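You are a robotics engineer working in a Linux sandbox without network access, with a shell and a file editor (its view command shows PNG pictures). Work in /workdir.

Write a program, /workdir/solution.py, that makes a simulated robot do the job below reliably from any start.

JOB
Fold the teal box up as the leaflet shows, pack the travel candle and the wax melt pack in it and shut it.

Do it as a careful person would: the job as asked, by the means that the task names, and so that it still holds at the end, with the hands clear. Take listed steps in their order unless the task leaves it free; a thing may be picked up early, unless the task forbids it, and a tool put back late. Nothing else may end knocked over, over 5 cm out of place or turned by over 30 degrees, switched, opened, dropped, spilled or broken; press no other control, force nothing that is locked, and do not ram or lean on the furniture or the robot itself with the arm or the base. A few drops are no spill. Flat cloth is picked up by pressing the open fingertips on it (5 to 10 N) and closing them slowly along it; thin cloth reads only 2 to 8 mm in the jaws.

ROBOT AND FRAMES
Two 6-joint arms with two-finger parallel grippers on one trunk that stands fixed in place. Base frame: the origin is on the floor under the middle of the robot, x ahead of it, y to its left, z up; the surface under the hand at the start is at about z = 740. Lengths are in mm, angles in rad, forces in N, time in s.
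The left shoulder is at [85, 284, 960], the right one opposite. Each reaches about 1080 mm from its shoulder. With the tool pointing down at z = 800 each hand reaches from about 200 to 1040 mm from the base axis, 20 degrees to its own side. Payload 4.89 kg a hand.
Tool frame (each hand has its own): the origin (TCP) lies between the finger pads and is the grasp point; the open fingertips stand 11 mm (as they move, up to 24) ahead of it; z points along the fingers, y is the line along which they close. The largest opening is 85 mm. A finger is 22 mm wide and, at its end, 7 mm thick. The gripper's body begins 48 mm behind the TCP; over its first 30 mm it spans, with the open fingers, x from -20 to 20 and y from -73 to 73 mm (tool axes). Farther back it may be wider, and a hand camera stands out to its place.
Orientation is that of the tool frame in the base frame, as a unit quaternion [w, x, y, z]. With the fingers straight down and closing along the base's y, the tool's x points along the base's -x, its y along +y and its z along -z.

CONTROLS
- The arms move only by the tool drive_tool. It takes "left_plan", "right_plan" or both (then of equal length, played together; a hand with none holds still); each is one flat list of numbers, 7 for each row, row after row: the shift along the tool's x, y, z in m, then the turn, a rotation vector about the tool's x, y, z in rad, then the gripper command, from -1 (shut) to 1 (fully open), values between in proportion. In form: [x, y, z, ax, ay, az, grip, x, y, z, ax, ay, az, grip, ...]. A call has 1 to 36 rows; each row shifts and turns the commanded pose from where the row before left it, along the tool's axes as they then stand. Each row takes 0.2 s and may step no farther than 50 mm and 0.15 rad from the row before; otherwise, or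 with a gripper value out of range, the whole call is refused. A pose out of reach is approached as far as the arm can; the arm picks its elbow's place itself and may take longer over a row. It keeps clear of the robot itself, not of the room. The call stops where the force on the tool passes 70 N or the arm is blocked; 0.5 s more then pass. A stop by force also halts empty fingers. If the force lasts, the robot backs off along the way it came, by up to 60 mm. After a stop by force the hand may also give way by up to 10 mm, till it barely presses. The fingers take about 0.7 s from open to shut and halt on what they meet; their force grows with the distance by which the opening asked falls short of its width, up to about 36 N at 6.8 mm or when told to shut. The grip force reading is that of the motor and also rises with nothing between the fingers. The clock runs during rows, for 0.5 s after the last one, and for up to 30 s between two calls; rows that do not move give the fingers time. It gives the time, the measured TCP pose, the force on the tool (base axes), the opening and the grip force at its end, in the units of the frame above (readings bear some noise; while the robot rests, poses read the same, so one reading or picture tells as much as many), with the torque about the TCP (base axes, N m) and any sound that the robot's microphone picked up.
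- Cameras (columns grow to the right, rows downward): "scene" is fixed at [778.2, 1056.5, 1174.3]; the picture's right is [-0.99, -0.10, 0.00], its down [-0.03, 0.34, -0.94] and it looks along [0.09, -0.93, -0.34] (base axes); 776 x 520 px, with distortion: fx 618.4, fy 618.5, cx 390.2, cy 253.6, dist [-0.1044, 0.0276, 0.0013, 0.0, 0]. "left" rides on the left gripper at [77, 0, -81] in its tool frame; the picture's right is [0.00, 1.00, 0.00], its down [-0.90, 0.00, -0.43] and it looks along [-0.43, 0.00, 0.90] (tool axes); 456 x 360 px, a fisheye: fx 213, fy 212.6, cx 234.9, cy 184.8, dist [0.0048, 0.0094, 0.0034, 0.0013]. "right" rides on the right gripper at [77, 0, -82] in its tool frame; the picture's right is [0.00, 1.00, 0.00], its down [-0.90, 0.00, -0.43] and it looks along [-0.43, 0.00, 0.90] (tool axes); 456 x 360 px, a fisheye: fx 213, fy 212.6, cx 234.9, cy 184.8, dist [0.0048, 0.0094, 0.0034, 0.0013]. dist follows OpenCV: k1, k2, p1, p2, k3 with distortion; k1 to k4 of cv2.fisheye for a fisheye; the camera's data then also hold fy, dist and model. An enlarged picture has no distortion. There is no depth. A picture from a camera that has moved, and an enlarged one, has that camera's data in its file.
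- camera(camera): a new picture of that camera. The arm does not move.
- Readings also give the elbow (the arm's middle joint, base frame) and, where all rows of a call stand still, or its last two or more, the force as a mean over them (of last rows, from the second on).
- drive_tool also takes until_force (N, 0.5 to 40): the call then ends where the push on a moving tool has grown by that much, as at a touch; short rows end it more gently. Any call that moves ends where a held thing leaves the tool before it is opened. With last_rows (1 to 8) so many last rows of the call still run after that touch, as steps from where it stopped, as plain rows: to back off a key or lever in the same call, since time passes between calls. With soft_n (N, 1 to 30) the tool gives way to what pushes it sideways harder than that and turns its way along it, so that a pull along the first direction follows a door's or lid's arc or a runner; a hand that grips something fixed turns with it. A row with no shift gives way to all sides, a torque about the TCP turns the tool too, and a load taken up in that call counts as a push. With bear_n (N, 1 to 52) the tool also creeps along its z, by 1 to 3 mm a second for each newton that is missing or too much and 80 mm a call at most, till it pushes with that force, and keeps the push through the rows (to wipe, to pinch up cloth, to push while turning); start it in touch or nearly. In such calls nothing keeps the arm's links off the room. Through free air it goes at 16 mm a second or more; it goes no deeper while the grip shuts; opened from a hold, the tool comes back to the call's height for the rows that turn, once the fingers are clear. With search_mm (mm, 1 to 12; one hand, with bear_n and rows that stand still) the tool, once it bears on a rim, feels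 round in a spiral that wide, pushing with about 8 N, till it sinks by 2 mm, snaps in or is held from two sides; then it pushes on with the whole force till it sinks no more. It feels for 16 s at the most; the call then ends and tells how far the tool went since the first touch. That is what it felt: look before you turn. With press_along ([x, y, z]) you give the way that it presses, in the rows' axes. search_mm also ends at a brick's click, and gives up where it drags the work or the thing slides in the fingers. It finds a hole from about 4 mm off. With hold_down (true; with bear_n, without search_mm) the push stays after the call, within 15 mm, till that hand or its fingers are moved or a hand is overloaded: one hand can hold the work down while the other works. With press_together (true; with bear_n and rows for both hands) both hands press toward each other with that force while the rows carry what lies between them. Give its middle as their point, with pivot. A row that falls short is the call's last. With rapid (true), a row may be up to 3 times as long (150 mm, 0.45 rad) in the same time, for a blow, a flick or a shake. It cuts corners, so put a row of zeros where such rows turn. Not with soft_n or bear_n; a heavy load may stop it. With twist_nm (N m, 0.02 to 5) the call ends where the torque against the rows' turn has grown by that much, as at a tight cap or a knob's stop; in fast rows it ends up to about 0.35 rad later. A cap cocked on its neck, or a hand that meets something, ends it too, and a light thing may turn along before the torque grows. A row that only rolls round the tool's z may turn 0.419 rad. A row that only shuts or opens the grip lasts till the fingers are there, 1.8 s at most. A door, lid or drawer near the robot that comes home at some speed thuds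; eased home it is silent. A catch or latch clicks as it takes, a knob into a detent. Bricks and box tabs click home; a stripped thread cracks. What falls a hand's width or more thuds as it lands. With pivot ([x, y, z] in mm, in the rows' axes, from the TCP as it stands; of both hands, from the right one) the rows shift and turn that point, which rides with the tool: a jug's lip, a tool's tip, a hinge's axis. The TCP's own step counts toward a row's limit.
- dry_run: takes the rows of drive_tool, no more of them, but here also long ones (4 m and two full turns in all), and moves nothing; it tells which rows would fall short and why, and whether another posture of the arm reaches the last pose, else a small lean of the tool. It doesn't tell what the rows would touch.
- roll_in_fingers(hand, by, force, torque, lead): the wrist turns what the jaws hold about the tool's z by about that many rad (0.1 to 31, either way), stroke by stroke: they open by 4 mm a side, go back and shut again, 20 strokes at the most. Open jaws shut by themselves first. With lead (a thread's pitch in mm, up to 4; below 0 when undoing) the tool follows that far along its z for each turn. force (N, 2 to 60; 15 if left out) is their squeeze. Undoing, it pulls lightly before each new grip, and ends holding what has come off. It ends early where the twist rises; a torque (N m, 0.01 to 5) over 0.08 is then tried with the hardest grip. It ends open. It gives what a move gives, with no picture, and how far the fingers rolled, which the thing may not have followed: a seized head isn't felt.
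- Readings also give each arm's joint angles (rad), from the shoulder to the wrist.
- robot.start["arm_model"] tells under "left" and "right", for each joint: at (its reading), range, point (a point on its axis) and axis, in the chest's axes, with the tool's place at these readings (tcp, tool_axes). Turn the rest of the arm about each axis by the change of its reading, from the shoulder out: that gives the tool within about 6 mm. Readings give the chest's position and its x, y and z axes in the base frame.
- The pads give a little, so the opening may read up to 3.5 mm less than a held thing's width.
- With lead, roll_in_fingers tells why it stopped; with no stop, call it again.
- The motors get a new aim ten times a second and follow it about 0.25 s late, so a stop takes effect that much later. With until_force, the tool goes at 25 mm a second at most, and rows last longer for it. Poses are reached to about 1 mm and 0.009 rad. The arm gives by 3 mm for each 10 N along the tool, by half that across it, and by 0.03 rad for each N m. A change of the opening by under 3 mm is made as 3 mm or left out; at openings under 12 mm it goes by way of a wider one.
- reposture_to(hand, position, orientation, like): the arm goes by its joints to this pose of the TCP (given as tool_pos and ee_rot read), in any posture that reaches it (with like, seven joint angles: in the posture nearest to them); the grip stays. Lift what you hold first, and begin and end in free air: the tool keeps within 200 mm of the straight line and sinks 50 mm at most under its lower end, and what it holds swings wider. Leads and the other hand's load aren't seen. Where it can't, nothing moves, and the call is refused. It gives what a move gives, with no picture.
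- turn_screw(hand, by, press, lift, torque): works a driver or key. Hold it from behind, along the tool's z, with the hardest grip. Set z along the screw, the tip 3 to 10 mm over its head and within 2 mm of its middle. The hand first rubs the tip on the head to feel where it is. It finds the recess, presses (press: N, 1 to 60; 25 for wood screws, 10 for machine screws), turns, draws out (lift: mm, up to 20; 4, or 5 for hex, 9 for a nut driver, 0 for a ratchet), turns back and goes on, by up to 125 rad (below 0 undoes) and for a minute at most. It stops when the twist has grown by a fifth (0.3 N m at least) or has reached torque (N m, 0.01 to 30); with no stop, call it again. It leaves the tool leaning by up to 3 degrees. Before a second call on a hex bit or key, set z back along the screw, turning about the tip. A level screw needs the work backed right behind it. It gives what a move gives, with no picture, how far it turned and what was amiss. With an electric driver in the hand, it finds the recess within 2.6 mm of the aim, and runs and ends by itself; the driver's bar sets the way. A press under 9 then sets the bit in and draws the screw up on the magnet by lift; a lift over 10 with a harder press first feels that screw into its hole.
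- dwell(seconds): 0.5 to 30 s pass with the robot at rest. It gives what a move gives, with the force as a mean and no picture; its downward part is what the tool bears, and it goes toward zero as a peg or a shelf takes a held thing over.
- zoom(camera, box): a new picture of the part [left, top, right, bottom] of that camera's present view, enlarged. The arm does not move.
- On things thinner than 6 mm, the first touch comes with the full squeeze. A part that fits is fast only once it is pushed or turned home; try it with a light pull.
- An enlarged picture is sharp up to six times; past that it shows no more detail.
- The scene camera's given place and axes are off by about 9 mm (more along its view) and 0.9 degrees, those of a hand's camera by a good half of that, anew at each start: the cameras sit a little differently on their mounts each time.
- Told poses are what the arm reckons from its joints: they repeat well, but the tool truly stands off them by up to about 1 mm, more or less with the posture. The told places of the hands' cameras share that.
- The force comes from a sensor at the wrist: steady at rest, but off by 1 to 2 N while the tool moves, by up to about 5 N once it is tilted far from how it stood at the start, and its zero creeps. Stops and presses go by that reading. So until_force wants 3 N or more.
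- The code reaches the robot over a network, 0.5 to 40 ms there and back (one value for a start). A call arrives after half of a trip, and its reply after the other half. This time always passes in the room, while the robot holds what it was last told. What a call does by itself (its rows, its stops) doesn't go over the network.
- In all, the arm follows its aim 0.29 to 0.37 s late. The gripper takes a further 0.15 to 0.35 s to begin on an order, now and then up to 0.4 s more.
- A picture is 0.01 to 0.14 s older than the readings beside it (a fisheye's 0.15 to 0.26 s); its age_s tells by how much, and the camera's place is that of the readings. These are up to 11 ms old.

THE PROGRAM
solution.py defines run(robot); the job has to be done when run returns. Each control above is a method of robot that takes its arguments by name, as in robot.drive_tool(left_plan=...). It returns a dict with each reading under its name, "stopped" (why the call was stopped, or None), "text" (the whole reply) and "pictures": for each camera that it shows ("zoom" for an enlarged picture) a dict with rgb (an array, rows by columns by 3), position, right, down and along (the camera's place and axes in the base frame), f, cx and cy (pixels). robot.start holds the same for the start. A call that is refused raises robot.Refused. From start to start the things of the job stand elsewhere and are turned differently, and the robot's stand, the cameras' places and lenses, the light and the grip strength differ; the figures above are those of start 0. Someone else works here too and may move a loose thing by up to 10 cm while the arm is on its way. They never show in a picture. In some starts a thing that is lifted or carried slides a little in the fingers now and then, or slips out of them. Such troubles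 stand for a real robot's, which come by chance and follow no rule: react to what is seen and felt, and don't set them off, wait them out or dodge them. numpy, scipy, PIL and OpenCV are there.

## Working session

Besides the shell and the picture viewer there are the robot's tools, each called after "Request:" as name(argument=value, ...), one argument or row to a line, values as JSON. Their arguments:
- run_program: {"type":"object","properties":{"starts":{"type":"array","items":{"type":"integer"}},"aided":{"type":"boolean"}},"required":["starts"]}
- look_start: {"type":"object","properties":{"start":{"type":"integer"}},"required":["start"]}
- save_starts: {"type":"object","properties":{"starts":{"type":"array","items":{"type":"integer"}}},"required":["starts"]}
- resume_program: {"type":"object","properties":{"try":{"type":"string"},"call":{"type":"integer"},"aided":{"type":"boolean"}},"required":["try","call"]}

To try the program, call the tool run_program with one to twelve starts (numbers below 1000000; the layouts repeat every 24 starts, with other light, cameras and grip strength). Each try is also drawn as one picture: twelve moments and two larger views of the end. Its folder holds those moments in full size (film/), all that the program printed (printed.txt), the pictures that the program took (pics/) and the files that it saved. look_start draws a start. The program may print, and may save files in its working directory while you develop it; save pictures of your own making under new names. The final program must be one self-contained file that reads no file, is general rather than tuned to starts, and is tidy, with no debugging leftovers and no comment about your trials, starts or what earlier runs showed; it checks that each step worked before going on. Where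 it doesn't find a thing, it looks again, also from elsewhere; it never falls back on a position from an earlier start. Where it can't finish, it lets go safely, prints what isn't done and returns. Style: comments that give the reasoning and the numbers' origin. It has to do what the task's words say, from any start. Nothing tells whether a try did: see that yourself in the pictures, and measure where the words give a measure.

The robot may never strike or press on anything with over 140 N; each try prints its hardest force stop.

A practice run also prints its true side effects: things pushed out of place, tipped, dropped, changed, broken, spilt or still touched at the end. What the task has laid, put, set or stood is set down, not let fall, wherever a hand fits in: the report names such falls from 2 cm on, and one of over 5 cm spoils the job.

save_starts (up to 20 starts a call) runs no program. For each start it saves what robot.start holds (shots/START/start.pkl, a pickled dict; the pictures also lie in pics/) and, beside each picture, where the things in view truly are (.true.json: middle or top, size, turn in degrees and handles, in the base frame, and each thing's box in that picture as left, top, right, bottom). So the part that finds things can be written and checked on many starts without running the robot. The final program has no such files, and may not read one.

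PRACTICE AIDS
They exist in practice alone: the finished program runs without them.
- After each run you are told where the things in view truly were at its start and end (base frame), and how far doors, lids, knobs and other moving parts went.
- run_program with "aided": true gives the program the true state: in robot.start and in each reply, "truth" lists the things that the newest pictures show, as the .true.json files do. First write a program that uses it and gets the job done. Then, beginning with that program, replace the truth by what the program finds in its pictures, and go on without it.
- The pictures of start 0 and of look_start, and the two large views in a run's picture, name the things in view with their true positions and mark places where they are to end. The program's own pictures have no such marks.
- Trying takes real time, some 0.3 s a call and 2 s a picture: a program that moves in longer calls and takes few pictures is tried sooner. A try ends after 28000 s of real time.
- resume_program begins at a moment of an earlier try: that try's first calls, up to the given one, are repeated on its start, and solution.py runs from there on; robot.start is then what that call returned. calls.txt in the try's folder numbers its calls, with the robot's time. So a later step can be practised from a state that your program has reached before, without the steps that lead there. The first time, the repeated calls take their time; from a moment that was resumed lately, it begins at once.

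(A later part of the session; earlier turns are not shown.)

```bash
cd /workdir; ls; wc -l sol/*.py; cat dev/build.sh
```

```text
__pycache__
dev
pics
runs
shots
sol
solution.py
start0
  202 sol/a_geometry.py
  307 sol/b_vision.py
  108 sol/c_arms.py
  688 sol/d_job.py
 1305 total
#!/bin/bash
# build.sh            -> final solution
# build.sh dbg [LAST] [run FIRST] -> with debug shim (optionally resuming state of step FIRST from run)
cd /workdir; cat sol/[a-d]_*.py > solution.py
if [ "$1" = dbg ]; then cat dev/dbg.py >> solution.py; echo "LAST=${2:-99}" >> solution.py
 if [ -n "$3" ]; then python3 -c "
import pickle,glob
n,S=pickle.load(open(glob.glob('runs/$3/**/dump.pkl',recursive=True)[0],'rb'))['states'][$4]
open('solution.py','a').write(f'FIRST,STATE,CALL0=$4,{S},{n}\n'); print('resume call',n)"; fi
 [ -n "$EXTRA" ] && cat $EXTRA >> solution.py
fi
python3 -m py_compile solution.py
## ctx4: final code in sol/{a_geometry,b_vision,c_arms,d_job}.py ; dev/build.sh [shim] -> solution.py ; dev/off.py = offline helpers (overlay, sheet); dev/dbg.py = shim (logs vs truth, dumps views)
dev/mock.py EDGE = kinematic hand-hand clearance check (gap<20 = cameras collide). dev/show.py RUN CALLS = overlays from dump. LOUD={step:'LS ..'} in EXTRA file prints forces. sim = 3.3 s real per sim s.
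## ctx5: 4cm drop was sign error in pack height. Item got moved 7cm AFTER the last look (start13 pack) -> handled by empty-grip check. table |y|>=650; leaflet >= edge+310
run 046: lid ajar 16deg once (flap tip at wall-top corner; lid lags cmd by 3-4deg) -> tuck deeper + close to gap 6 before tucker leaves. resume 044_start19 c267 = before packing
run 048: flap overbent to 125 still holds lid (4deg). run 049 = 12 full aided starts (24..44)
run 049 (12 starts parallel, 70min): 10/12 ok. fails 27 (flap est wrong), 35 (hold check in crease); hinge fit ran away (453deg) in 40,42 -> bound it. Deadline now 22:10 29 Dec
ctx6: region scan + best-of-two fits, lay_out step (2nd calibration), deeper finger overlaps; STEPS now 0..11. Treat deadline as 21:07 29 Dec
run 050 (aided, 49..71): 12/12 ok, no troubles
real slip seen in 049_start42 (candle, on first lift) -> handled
```

```bash
cd /workdir; cat sol/a_geometry.py
```

```text
"""Fold the teal mailer box, pack the candle and the wax melts in it and shut it.

A flat card gives the fingers no hold, so the blank is slid until the panels to be raised hang
over the table's near edge. One hand then holds the card down while the other lifts a panel from
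below. The hand cameras fit a hinged model of the box before and after every fold.

Lengths are in mm, angles in degrees, forces in N. The box frame has its origin on the table under
the middle of the base, x along the front wall and y toward the lid.
"""
import contextlib
import itertools
import re
from collections import namedtuple

import cv2
import numpy as np
from scipy.optimize import least_squares
from scipy.spatial.transform import Rotation

TABLE = 740.0  # height of the table top, from the robot's description
CARD = 3.0     # thickness of the board; its creases hinge at half of that
HANDS = {"left": 1, "right": -1}  # sign of the base's y on each hand's own side


class Trouble(Exception):
    """A step has gone wrong, and has to be begun anew or given up."""


# ---------------------------------------------------------------- frames and tool poses

def vec(*values):
    return np.array(values, float)


def heading(azimuth):
    return vec(np.cos(np.radians(azimuth)), np.sin(np.radians(azimuth)), 0)


def spin(axis, angle):
    return cv2.Rodrigues(np.radians(angle) * np.asarray(axis, float))[0]


def wrap(angle, period=360):
    return (angle + period / 2) % period - period / 2


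X, Y, Z = np.eye(3)


def aim(camera, lean=0, toward=0):
    """Tool down with its camera toward one azimuth, and the wrist leaning toward another."""
    return spin(heading(toward + 90), lean) @ spin(Z, camera) @ np.diag([1.0, -1.0, -1.0])


def from_side(side, lean, back=0):
    """Tool leaning out over the box's left (-1) or right (1), and by `back` toward its lid.

    The camera faces inward, where it stays clear of the card and sees the whole box.
    """
    return spin(X, -back) @ aim(90 + 90 * side, lean, 90 - 90 * side)


def tip_ahead(width):
    """The fingers swing on 57.5 mm links: the tips lead the TCP by 11 mm open and 24 mm shut."""
    return np.sqrt(57.5 ** 2 - (width / 2 - 5.7) ** 2) - 33.1


class Pose(namedtuple("Pose", "tcp rot width")):
    def moved(self, shift):
        return self._replace(tcp=self.tcp + shift)

    def opened(self, width):
        return self._replace(width=width)

    @property
    def tip(self):
        return self.tcp + self.rot[:, 2] * tip_ahead(self.width)


class Frame:
    """A place and a turn on the table top."""

    def __init__(self, x, y, yaw):
        self.origin, self.yaw, self.rot = vec(x, y, TABLE), yaw, spin(Z, yaw)

    @classmethod
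    def through(cls, local, world, yaw):
        """The frame with this yaw that brings a point of its own to a point of the table."""
        return cls(*(world - spin(Z, yaw) @ local)[:2], yaw)

    def world(self, points):
        return np.asarray(points, float) @ self.rot.T + self.origin

    def local(self, points):
        return (points - self.origin) @ self.rot

    def pose(self, tip, rot, width=0.0):
        """The tool pose that puts the middle of the fingertips at a point of this frame."""
        rot = self.rot @ rot
        return Pose(self.world(tip) - rot[:, 2] * tip_ahead(width), rot, width)

    def shifted(self, pose, *shift):
        return pose.moved(self.rot @ vec(*shift))


BASE = Frame(0, 0, 0)


# ---------------------------------------------------------------- the box as hinged panels

Panel = namedtuple("Panel", "parent crease outward outline")


def named(side, part):
    return ("left " if side < 0 else "right ") + part


def make_panels():
    """The flat blank, measured in enlarged pictures of it. Parents precede their children."""
    def strip(y0, half0, y1, half1):
        return [(half0, y0), (half1, y1), (-half1, y1), (-half0, y0)]

    panels = {
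        "base": (None, (0, 0), (0, 1), strip(-64, 81.5, 64, 81.5)),
        "front wall": ("base", (0, -64), (0, -1), strip(-64, 82, -105.3, 82)),
        "wall top": ("front wall", (0, -105.3), (0, -1), strip(-105.3, 79, -112.1, 79)),
        "inner wall": ("wall top", (0, -112.1), (0, -1), strip(-112.1, 79, -152, 76)),
        "back wall": ("base", (0, 64), (0, 1), strip(64, 82, 105.3, 82)),
        "lid": ("back wall", (0, 105.3), (0, 1), strip(105.3, 78, 223.2, 78)),
        "lid flap": ("lid", (0, 223.2), (0, 1), strip(223.2, 72, 256, 60.5)),
    }
    for side in (-1, 1):
        wall = named(side, "side")
        for part, parent, crease, outward, outline in (
            ("side", "base", (81.5, 0), (1, 0), [(81.5, -61), (123, -61), (123, 61), (81.5, 61)]),
            ("front ear", wall, (103, -61), (0, -1),
             [(85, -61), (121.5, -61), (121.5, -93), (111, -113.5), (85, -113.5)]),
            ("back ear", wall, (103, 61), (0, 1),
             [(85, 61), (121.5, 61), (121.5, 90), (112, 108.5), (85, 108.5)]),
            ("lid wing", "lid", (77, 165), (1, 0),
             [(77, 109), (80, 109), (90, 113.5), (100, 126), (110.5, 146), (110.5, 204), (77, 216.5)]),
            ("tab", "inner wall", (44, -152), (0, -1), [(27, -152), (61, -152), (58, -155), (30, -155)]),
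        ):
            shape = (np.array(points) * (side, 1) for points in (crease, outward, outline))
            panels[named(side, part)] = (parent, *shape)
    return {name: Panel(parent, vec(*crease, CARD / 2), vec(*outward, 0), np.array(outline, float))
            for name, (parent, crease, outward, outline) in panels.items()}


PANELS = make_panels()
NAMES = list(PANELS)
BALANCE = vec(0, 50, 0)  # the flat blank's centre of area


def fold_up(angles):
    """For each panel, the rotation and shift that take its flat points into the box frame."""
    placed = {None: (np.eye(3), np.zeros(3))}
    for name, panel in PANELS.items():
        rot, shift = placed[panel.parent]
        if angles.get(name):
            hinge = spin((panel.outward[1], -panel.outward[0], 0), angles[name])
            rot, shift = rot @ hinge, shift + rot @ (panel.crease - hinge @ panel.crease)
        placed[name] = rot, shift
    return placed


def carried_by(name):
    """A panel and all that hang on it."""
    return [name] + [n for child in NAMES if PANELS[child].parent == name for n in carried_by(child)]


def edges_of(name):
    """Start, end and outward normal of each edge of a panel, which is convex."""
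    outline = PANELS[name].outline
    for a, b in zip(outline, np.roll(outline, -1, 0)):
        normal = vec(b[1] - a[1], a[0] - b[0]) / np.linalg.norm(b - a)
        yield a, b, normal * np.sign(normal @ (a - outline.mean(0)))


def finger_skin(both):
    """Points on the last 60 mm of both shut fingers, or of one finger, from its pad's tip."""
    heights = np.arange(60.0)
    half_x = np.interp(heights, [0, 37, 45], [11, 11, 19.5])
    half_y = np.interp(heights, [0, 2, 7, 14, 37, 45, 60], [5.5, 7.5, 9, 15, 17, 30, 42])
    ticks = np.linspace(-1, 1, 9)
    return np.array([(x * u, y * (v if both else (v + 1) / 2), -h)
                     for h, x, y in zip(heights, half_x, half_y) for u in ticks for v in ticks
                     if h == 0 or 1 in (abs(u), abs(v))])


SHUT_FINGERS, ONE_FINGER = finger_skin(True), finger_skin(False)


def bearing(name, angles, spot, rot, skin=SHUT_FINGERS):
    """Where the tip is when the fingers lie against a panel's outer face, over a flat spot of it."""
    turn, shift = fold_up(angles)[name]
    points = skin @ (turn.T @ rot).T + vec(*spot, 0)
    over = np.all([(points[:, :2] - a) @ normal < 0 for a, _, normal in edges_of(name)], axis=0)
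    return shift + turn @ vec(*spot, -points[over, 2].max())


Box = namedtuple("Box", "frame angles")
```

```bash
cd /workdir; cat sol/b_vision.py
```

```text
# ---------------------------------------------------------------- pictures

def gripper_hulls(width):
    """Convex pieces that enclose a gripper, in its tool frame: fingers and links, then the rest."""
    def block(*levels):
        return np.array([(x, y, z) for z, xs, ys in levels
                         for x in np.linspace(*xs, 4) for y in np.linspace(*ys, 4)])

    tip, hulls = tip_ahead(width), []
    for side in (-1, 1):
        pad, back = side * (width / 2 - 1), side * (width / 2 + 17)
        hulls.append(block((tip + 1, (-12, 12), (pad, back - side * 7)), (tip - 14, (-12, 12), (pad, back)),
                           (tip - 45, (-13, 13), (pad, back))))
        hulls.append(block((tip - 36, (-21, 21), (pad, back + side * 6)), (-55, (-21, 21), (0, side * 75)),
                           (-85, (-40, 40), (0, side * 75))))
    return hulls, [block((-50, (-40, 40), (-45, 45)), (-300, (-66, 50), (-60, 60))),
                   block((-65, (60, 100), (-25, 25)), (-130, (30, 100), (-25, 25)))]


class View:
    """A hand camera's picture, with the error of that camera's mount taken out."""

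    def __init__(self, picture, hand, poses, mount):
        self.hand, self.rgb = hand, picture["rgb"].astype(np.float32)
        self.told = vec(*picture["position"]), np.array([picture[k] for k in ("right", "down", "along")]).T
        self.focal, self.centre = vec(picture["f"], picture["fy"]), vec(picture["cx"], picture["cy"])
        self.bend = np.r_[picture["dist"][::-1], 1]
        self.remount(mount)
        # Green exceeds red by a third of their sum or more on the teal print, in light and shade,
        # and not at all on the table, the floor, the robot and the board's brown cut edges.
        red, green = np.moveaxis(cv2.GaussianBlur(self.rgb, (0, 0), 0.6)[..., :2], -1, 0)
        self.excess = green - red
        self.teal = np.clip((self.excess / (green + red + 8) - 0.07) / 0.2, 0, 1)
        self.clear = self.unhidden(poses)

    def remount(self, mount):
        """`mount` is the camera's shift (mm) and turn (degrees) in its own told axes."""
        position, axes = self.told
        self.position, self.axes = position + axes @ mount[:3], axes @ spin(mount[3:], 1)

    def unhidden(self, poses):
        """1 within the lens's round field where no gripper is in the way, else 0."""
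        clear = np.zeros(self.teal.shape, np.uint8)
        cv2.circle(clear, tuple(int(c) for c in self.centre), int(1.04 * self.focal[0]), 1, -1)
        for hand, pose in poses.items():
            fingers, rest = gripper_hulls(pose.width)
            for hull in fingers + ([] if hand == self.hand else rest):
                points = hull @ pose.rot.T + pose.tcp
                points = points[(points - self.position) @ self.axes[:, 2] > 0]
                if len(points):
                    cv2.fillConvexPoly(clear, cv2.convexHull(self.pixels(points).astype(np.int32)), 0)
        # The margin covers a mount that is still uncorrected: 5 mm at the fingers' 110 mm.
        return cv2.erode(clear, np.ones((11, 11), np.uint8), borderValue=0).astype(np.float32)

    def pixels(self, points):
        p = (points - self.position) @ self.axes
        radius = np.maximum(np.hypot(p[..., 0], p[..., 1]), 1e-9)
        theta = np.minimum(np.arctan2(radius, p[..., 2]), 1.5)
        scale = theta * np.polyval(self.bend, theta ** 2) / radius
        return p[..., :2] * scale[..., None] * self.focal + self.centre

    def rays(self, pixels):
        p = (pixels - self.centre) / self.focal
        radius = np.maximum(np.hypot(p[:, 0], p[:, 1]), 1e-9)
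        ticks = np.linspace(0, 1.5, 150)
        theta = np.interp(radius, ticks * np.polyval(self.bend, ticks ** 2), ticks)
        return np.c_[p * (np.sin(theta) / radius)[:, None], np.cos(theta)] @ self.axes.T


def sample(image, pixels):
    """An image's values at a table of pixel positions; 0 outside it."""
    return cv2.remap(image, pixels.astype(np.float32), None, cv2.INTER_LINEAR)


def from_above(view, xs, ys, height):
    """The colours on a level grid (x down the rows), and where they can be trusted."""
    x, y = np.meshgrid(xs, ys, indexing="ij")
    pixels = view.pixels(np.dstack([x, y, np.full_like(x, TABLE + height)]))
    return sample(view.rgb, pixels), sample(view.clear, pixels) > 0.99


def find_table_edge(views):
    """The x of the table's near edge, which runs along y: a step from grey floor to warm wood."""
    xs, scores = np.arange(400.0, 720.0), []
    for view in views:
        rgb, clear = from_above(view, xs, np.arange(-500.0, 500.0, 4), 0)
        plain = clear & (rgb.min(-1) > 70) & (rgb[..., 0] > 0.85 * rgb[..., 1])
        shade = np.log(rgb + 5)
        steps = np.ma.array(shade[10:] - shade[:-10], mask=np.dstack([~(plain[10:] & plain[:-10])] * 3))
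        step = np.ma.median(steps, axis=1).filled(0)
        score = abs(step.mean(1)) + 3 * (step[:, 0] - step[:, 2])
        scores.append(cv2.GaussianBlur(score[:, None], (0, 0), 2)[:, 0])
    # Lines on the floor shift from view to view; only the edge is a step in all of them.
    return xs[5 + np.min(scores, axis=0).argmax()]


# ---------------------------------------------------------------- the candle and the wax melts

Item = namedtuple("Item", "name width length height coloured")
CANDLE = Item("travel candle", 53, 53, 28, lambda r, g, b: (b > 1.35 * g + 5) & (r > 1.15 * g))
WAX = Item("wax melt pack", 42, 80, 22, lambda r, g, b: (g > 1.7 * b + 10) & (r > g) & (g > 0.68 * r))


def find_item(item, views):
    """The item's frame (x across its width) from the view that shows it best, or None."""
    cell, found = 1.5, []
    xs, ys = np.arange(430.0, 1200.0, cell), np.arange(-650.0, 650.0, cell)
    for view in views:
        # Seen at a slant, a block's outline is still centred on it at half its height.
        rgb, clear = from_above(view, xs, ys, item.height / 2)
        mask = (item.coloured(*np.moveaxis(rgb, -1, 0)) & clear).astype(np.uint8)
        mask = cv2.morphologyEx(mask, cv2.MORPH_OPEN, np.ones((3, 3), np.uint8))
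        # The wax pack's white label, 40 mm long, may cut its yellow in two.
        groups = cv2.connectedComponentsWithStats(cv2.dilate(mask, np.ones((31, 31), np.uint8)))
        for label in np.flatnonzero(groups[2][1:, cv2.CC_STAT_AREA] > 2000) + 1:
            cells = np.argwhere((groups[1] == label) & (mask > 0))
            middle, size, yaw = cv2.minAreaRect((cells * cell + (xs[0], ys[0])).astype(np.float32))
            slant = np.linalg.norm(middle - view.position[:2]) / (view.position[2] - TABLE)
            over = np.sort(size) - (item.width, item.length)
            if over.min() < -22 or over.max() > 12 + item.height * slant or len(cells) < 300:
                continue
            around = np.clip(cells[::5, None] + [(4, 4), (4, -4), (-4, 4), (-4, -4)], 0, np.subtract(mask.shape, 1))
            cut = not clear[around[..., 0], around[..., 1]].all()
            found.append((slant + 2 * cut, Frame(*middle, yaw + 90 * (size[0] > size[1]))))
    return min(found, key=lambda f: f[0])[1] if found else None


# ---------------------------------------------------------------- fitting the box to pictures

def make_rims(spacing=5.0):
    """Points along both faces' outlines: their panels, flat places, tangents and outward normals."""
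    rims = []
    for index, name in enumerate(NAMES):
        for a, b, normal in edges_of(name):
            count = int(np.linalg.norm(b - a) / spacing)
            for share, z in itertools.product((np.arange(count) + 0.5) / max(count, 1), (0, CARD)):
                rims.append((index, *(a + share * (b - a)), z, -normal[1], normal[0], 0, *normal, 0))
    rims = np.array(rims)
    return rims[:, 0].astype(int), rims[:, 1:4], rims[:, 4:7], rims[:, 7:]


def make_slabs():
    """Each panel as half spaces (normal, offset), and whether that face is printed or a cut edge."""
    slabs = []
    for name, panel in PANELS.items():
        creases = [p for n, p in PANELS.items() if name in (n, p.parent) and p.parent and "tab" not in n]
        faces = [(0, 0, 1, CARD, 1), (0, 0, -1, 0, 1)]
        for a, b, normal in edges_of(name):
            creased = any(abs((end - p.crease[:2]) @ p.outward[:2]).max() < 1.5
                          for p in creases for end in [np.array([a, b])])
            faces.append((*normal, 0, normal @ a, creased))
        slabs.append(faces + faces[:1] * (9 - len(faces)))
    slabs = np.array(slabs, float)
    return slabs[..., :3], slabs[..., 3], slabs[..., 4] > 0


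RIM_PANEL, RIM_POINT, RIM_ALONG, RIM_OUT = make_rims()
SLAB_NORMAL, SLAB_OFFSET, SLAB_PRINTED = make_slabs()


def placed_in_base(box):
    placed = fold_up(box.angles)
    return (box.frame.rot @ np.array([placed[name][0] for name in NAMES]),
            box.frame.world([placed[name][1] for name in NAMES]))


def rim_points(placed, rims, offset=0):
    panel = RIM_PANEL[rims]
    return np.einsum("nij,nj->ni", placed[0][panel], RIM_POINT[rims] + offset) + placed[1][panel]


def shows_print(placed, view, pixels):
    """Whether the ray of each pixel first meets a printed face of the model."""
    normals = np.einsum("pij,pkj->pki", placed[0], SLAB_NORMAL)
    room = SLAB_OFFSET - np.einsum("pki,pi->pk", normals, view.position - placed[1])
    rate = np.tensordot(view.rays(pixels), normals, (1, 2)) + 1e-12
    distance = room / rate
    entries = np.where(rate < 0, distance, 0)
    entry = entries.max(2)
    entry[entry >= np.where(rate > 0, distance, np.inf).min(2)] = np.inf
    rays, first = np.arange(len(pixels)), entry.argmin(1)
    return np.isfinite(entry[rays, first]) & SLAB_PRINTED[first, entries[rays, first].argmax(1)]


def visible_rims(box, view, names=NAMES):
    """The rim points at which this view should show teal ending, their pixels and outward normals."""
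    placed = placed_in_base(box)
    rims = np.flatnonzero(np.isin(RIM_PANEL, [NAMES.index(name) for name in names]))
    pixels, along, out = (view.pixels(rim_points(placed, rims, d)) for d in (0, RIM_ALONG[rims], RIM_OUT[rims]))
    normals = (along - pixels)[:, ::-1] * (1, -1)
    normals *= (np.sign((normals * (out - pixels)).sum(1)) / np.linalg.norm(normals, axis=1))[:, None]
    keep = np.flatnonzero(sample(view.clear, pixels[None])[0] > 0.99)
    # The change must lie at this very rim, and be wide enough on both sides to show.
    for offset in (0.2, -0.2, 1.2, -1.5):
        keep = keep[shows_print(placed, view, pixels[keep] + offset * normals[keep]) == (offset < 0)]
    return rims[keep], pixels[keep], normals[keep]


def profiles(image, pixels, normals, offsets):
    if not len(pixels):
        return np.zeros((0, len(offsets)))
    return sample(image, pixels[:, None] + np.asarray(offsets)[:, None] * normals[:, None])


def support(box, views, names=NAMES):
    """For each rim point that should show, how plainly teal ends there (0 to 1)."""
    drops = [profiles(view.teal, *visible_rims(box, view, names)[1:], [-2.5, -1.5, 0.7, 1.5]) for view in views]
    drops = np.concatenate(drops)
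    return np.clip(drops[:, :2].max(1) - drops[:, 2:].min(1), 0, 1)


def match_rims(box, view, reach):
    """The visible rims that have an end of teal within `reach` pixels, and where that is."""
    rims, pixels, normals = visible_rims(box, view)
    offsets = np.arange(-reach - 2, reach + 2.1, 0.5)
    teal, excess, clear = (profiles(im, pixels, normals, offsets) for im in (view.teal, view.excess, view.clear))
    drop = (teal[:, :-8] - np.minimum(teal[:, 6:-2], teal[:, 8:])) * clear[:, 4:-4]
    slope = np.maximum(excess[:, 3:-5] - excess[:, 5:-3], 0)
    nearness = 1 - 0.5 * abs(offsets[4:-4]) / reach
    best = ((drop > 0.4) * slope * nearness).argmax(1)
    # The excess of green mixes linearly across a blurred edge, so its slope is centred on it.
    weight = slope ** 2 * (abs(np.arange(slope.shape[1]) - best[:, None]) <= 3) + 1e-9
    found = pixels + normals * (weight @ offsets[4:-4] / weight.sum(1))[:, None]
    good = drop[np.arange(len(rims)), best] > 0.4
    return rims[good], found[good], normals[good]


def fit_box(box, views, hinges=(), mounts=None, reaches=(7, 4, 2.5)):
    """Move the model, turn the named hinges and, if given, correct the mounts, to match the rims."""
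    hands = list(mounts or ())
    start = np.r_[box.frame.origin[:2], box.frame.yaw, [box.angles[name] for name in hinges],
                  np.ravel([mounts[hand] for hand in hands])]
    # What the pictures leave open stays near its start: these are the errors to be expected.
    spread = np.r_[15, 15, 8, [8] * len(hinges), ([5] * 3 + [0.6] * 3) * len(hands)]

    def apply(values):
        for hand, mount in zip(hands, values[3 + len(hinges):].reshape(-1, 6)):
            mounts[hand] = mount
        for view in views if hands else ():
            view.remount(mounts[view.hand])
        return Box(Frame(*values[:3]), {**box.angles, **dict(zip(hinges, values[3:]))})

    def misfit(values, matches, scale):
        placed = placed_in_base(apply(values))
        gaps = np.concatenate([((view.pixels(rim_points(placed, rims)) - found) * normals).sum(1)
                               for view, (rims, found, normals) in zip(views, matches)])
        # A gap well over `scale` pixels is a false match, and pulls less the wider it is.
        return np.r_[gaps / (1 + (gaps / scale) ** 2) ** 0.375, (values - start) / spread]

    values = start
    for reach in reaches:
        matches = [match_rims(apply(values), view, reach) for view in views]
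        values = least_squares(misfit, values, args=(matches, reach / 3), x_scale=spread, max_nfev=12,
                               bounds=(start - 3 * spread, start + 3 * spread)).x
    return apply(values)


def search_box(box, views, span, turn):
    """The pose, within +-span mm and +-turn degrees, with teal inside its outline and none outside."""
    placed, rims = placed_in_base(box), np.arange(0, len(RIM_PANEL), 7)
    probes = []
    for view in views:
        inner, outer = (rim_points(placed, rims, d * RIM_OUT[rims]) for d in (-8, 8))
        rim = ~shows_print(placed, view, view.pixels(outer)) & shows_print(placed, view, view.pixels(inner))
        points = box.frame.local(np.r_[inner[rim], outer[rim]]) - BALANCE
        # What is hidden or beyond the picture speaks neither for a pose nor against it.
        probes.append((view, points.T, np.repeat([1, -1], rim.sum()), (view.teal - 0.5) * view.clear))

    def scores(poses):
        cos, sin = np.cos(np.radians(poses[:, 2:])), np.sin(np.radians(poses[:, 2:]))
        total = np.zeros(len(poses))
        for view, (x, y, z), sign, evidence in probes:
            world = [poses[:, :1] + cos * x - sin * y, poses[:, 1:2] + sin * x + cos * y, TABLE + z + 0 * cos]
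            total += sample(evidence, view.pixels(np.dstack(world))) @ sign if len(sign) else 0
        return total

    def grid(*counts):
        return np.array(list(itertools.product(*(range(-n, n + 1) for n in counts))))

    step = vec(20, 20, 10)
    poses = vec(*box.frame.world(BALANCE)[:2], box.frame.yaw) + step * grid(span // 20, span // 20, turn // 10)
    # Many poses stay in the race at first, as the blank turned end for end fits nearly as well.
    for kept in (100, 40, 10, 3):
        best = poses[np.argsort(-np.concatenate([scores(part) for part in np.array_split(poses, 16)]))[:kept]]
        step = step / 2
        poses = np.unique((best[:, None] + step * grid(1, 1, 1)).reshape(-1, 3), axis=0)
    x, y, yaw = poses[scores(poses).argmax()]
    return Box(Frame.through(BALANCE, vec(x, y, 0), yaw), box.angles)


def scan_hinge(box, views, name):
    """The box with a hinge at the angle at which the model covers the teal best."""
    # The lid makes up for a wrong angle of the back wall, so the two are scanned together, more coarsely.
    names = [name, "lid"] if name == "back wall" else [name]
    ticks = np.arange(-56 if "ear" in name else -8, 113, 4.0 * len(names))
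    trials = [Box(box.frame, {**box.angles, **dict(zip(names, angles))})
              for angles in itertools.product(ticks, repeat=len(names))]
    placed, scores = [placed_in_base(trial) for trial in trials], np.zeros(len(trials))
    rims = np.flatnonzero(np.isin(RIM_PANEL, [NAMES.index(n) for n in carried_by(name)]))
    swept, spacing = np.concatenate([rim_points(p, rims) for p in placed]), 2 * len(names) ** 1.5
    for view in views:
        pixels = np.unique(np.round(view.pixels(swept) / spacing), axis=0) * spacing
        evidence = sample((view.teal - 0.5) * view.clear, pixels[None])[0]
        scores += [shows_print(p, view, pixels) @ evidence for p in placed]
    return trials[scores.argmax()]
```

```bash
cd /workdir; cat sol/c_arms.py
```

```text
# ---------------------------------------------------------------- driving the arms

class Slipped(Exception):
    """What a hand carried has left its fingers."""


class Arms:
    """Turns absolute tool poses into the relative rows that the robot takes."""

    def __init__(self, robot):
        self.robot, self.last, self.clicks = robot, robot.start, 0
        self.sent = {hand: self.measured(hand) for hand in HANDS}

    def measured(self, hand):
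        w, x, y, z = self.last[hand + "_ee_rot"]
        return Pose(vec(*self.last[hand + "_tool_pos"]), Rotation.from_quat([x, y, z, w]).as_matrix(),
                    min(85.0, self.last[hand + "_grip_width"]))

    def resync(self, *hands):
        """Count on from where the tool is: stops and presses shift the commanded pose."""
        for hand in hands:
            self.sent[hand] = self.measured(hand).opened(self.sent[hand].width)

    def take(self, reply):
        self.last = reply
        self.clicks += str(reply.get("heard")).count("click")

    def plans(self, paths):
        plans = {}
        for hand, path in paths.items():
            rows = [(*(a.rot.T @ (b.tcp - a.tcp) / 1000), *Rotation.from_matrix(a.rot.T @ b.rot).as_rotvec(),
                     b.width / 42.5 - 1) for a, b in zip([self.sent[hand], *path], path)]
            plans[hand + "_plan"] = np.ravel(rows).tolist()
        return plans

    def can(self, paths):
        """Whether the arms reach all along these paths without meeting the robot."""
        try:
            return "fall short" not in self.robot.dry_run(**self.plans(paths))["text"]
        except self.robot.Refused:
            return False

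    def divided(self, paths, step):
        """The paths cut into rows of at most `step` mm and 0.13 rad (0.15 are allowed), in time with each other."""
        rows = {hand: [self.sent[hand]] for hand in paths}
        for i in range(max(map(len, paths.values()))):
            legs = {hand: (rows[hand][-1], path[min(i, len(path) - 1)]) for hand, path in paths.items()}
            turns = {hand: Rotation.from_matrix(a.rot.T @ b.rot).as_rotvec() for hand, (a, b) in legs.items()}
            count = int(1 + max(max(np.linalg.norm(b.tcp - a.tcp) / step, np.linalg.norm(turns[hand]) / 0.13)
                                for hand, (a, b) in legs.items()))
            for (hand, (a, b)), k in itertools.product(legs.items(), np.arange(1, count + 1) / count):
                rows[hand].append(Pose(a.tcp + k * (b.tcp - a.tcp), a.rot @ cv2.Rodrigues(k * turns[hand])[0], b.width))
        return {hand: path[1:] for hand, path in rows.items()}

    def move(self, paths, step=30.0, rest=0, laden=False, **options):
        """Drive along the paths, then stand for `rest` rows. False if a feeling move met something."""
        rows = {hand: path + path[-1:] * rest for hand, path in self.divided(paths, step).items()}
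        while any(rows.values()):
            batch = {hand: path[:36] for hand, path in rows.items()}
            self.take(self.robot.drive_tool(**self.plans(batch), **options))
            self.sent.update({hand: path[-1] for hand, path in batch.items()})
            rows = {hand: path[36:] for hand, path in rows.items()}
            why = self.last["stopped"] or " ".join(str(v) for k, v in self.last.items() if "reach" in k)
            if not why:
                continue
            self.resync(*paths)
            if "as was asked" in why:
                return False
            if "left the tool" not in why:
                raise Trouble("an arm was stopped: " + why)
            if laden:
                raise Slipped
            # Shut fingers that lift off the card can be taken for having lost it: drive on.
            done = int(re.search(r"row (\d+)", why).group(1)) - 1
            rows = self.divided({hand: batch[hand][done:] + rows[hand] for hand in paths}, step)
        return True

    def go(self, hand, *path, **options):
        return self.move({hand: path}, **options)

    def travel(self, paths, **options):
        """A move through free air. Two still rows let the arms and the cameras' lag catch up."""
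        self.move(paths, rest=2, **options)
        self.resync(*paths)

    def feel(self, hand, *path, step=5.0, **options):
        """Move until something is met, and tell whether it was. 5 N is clear of the sensor's drift."""
        return not self.go(hand, *path, step=step, until_force=5, **options)

    def bear(self, hand, force):
        """Push straight down with this force, and keep it up until the hand is next moved."""
        pose = self.sent[hand]
        self.take(self.robot.drive_tool(**self.plans({hand: [pose] * 6}), bear_n=force, hold_down=True,
                                        press_along=(-pose.rot[2]).tolist()))
        self.resync(hand)

    def wait(self, seconds):
        self.take(self.robot.dwell(seconds=seconds))

    def width(self, hand):
        return self.last[hand + "_grip_width"]

    def raised(self, hand, height):
        """The hand's pose, lifted if need be until its tip is this far over the table."""
        pose = self.sent[hand]
        return pose.moved(Z * max(0, TABLE + height - pose.tip[2]))
```

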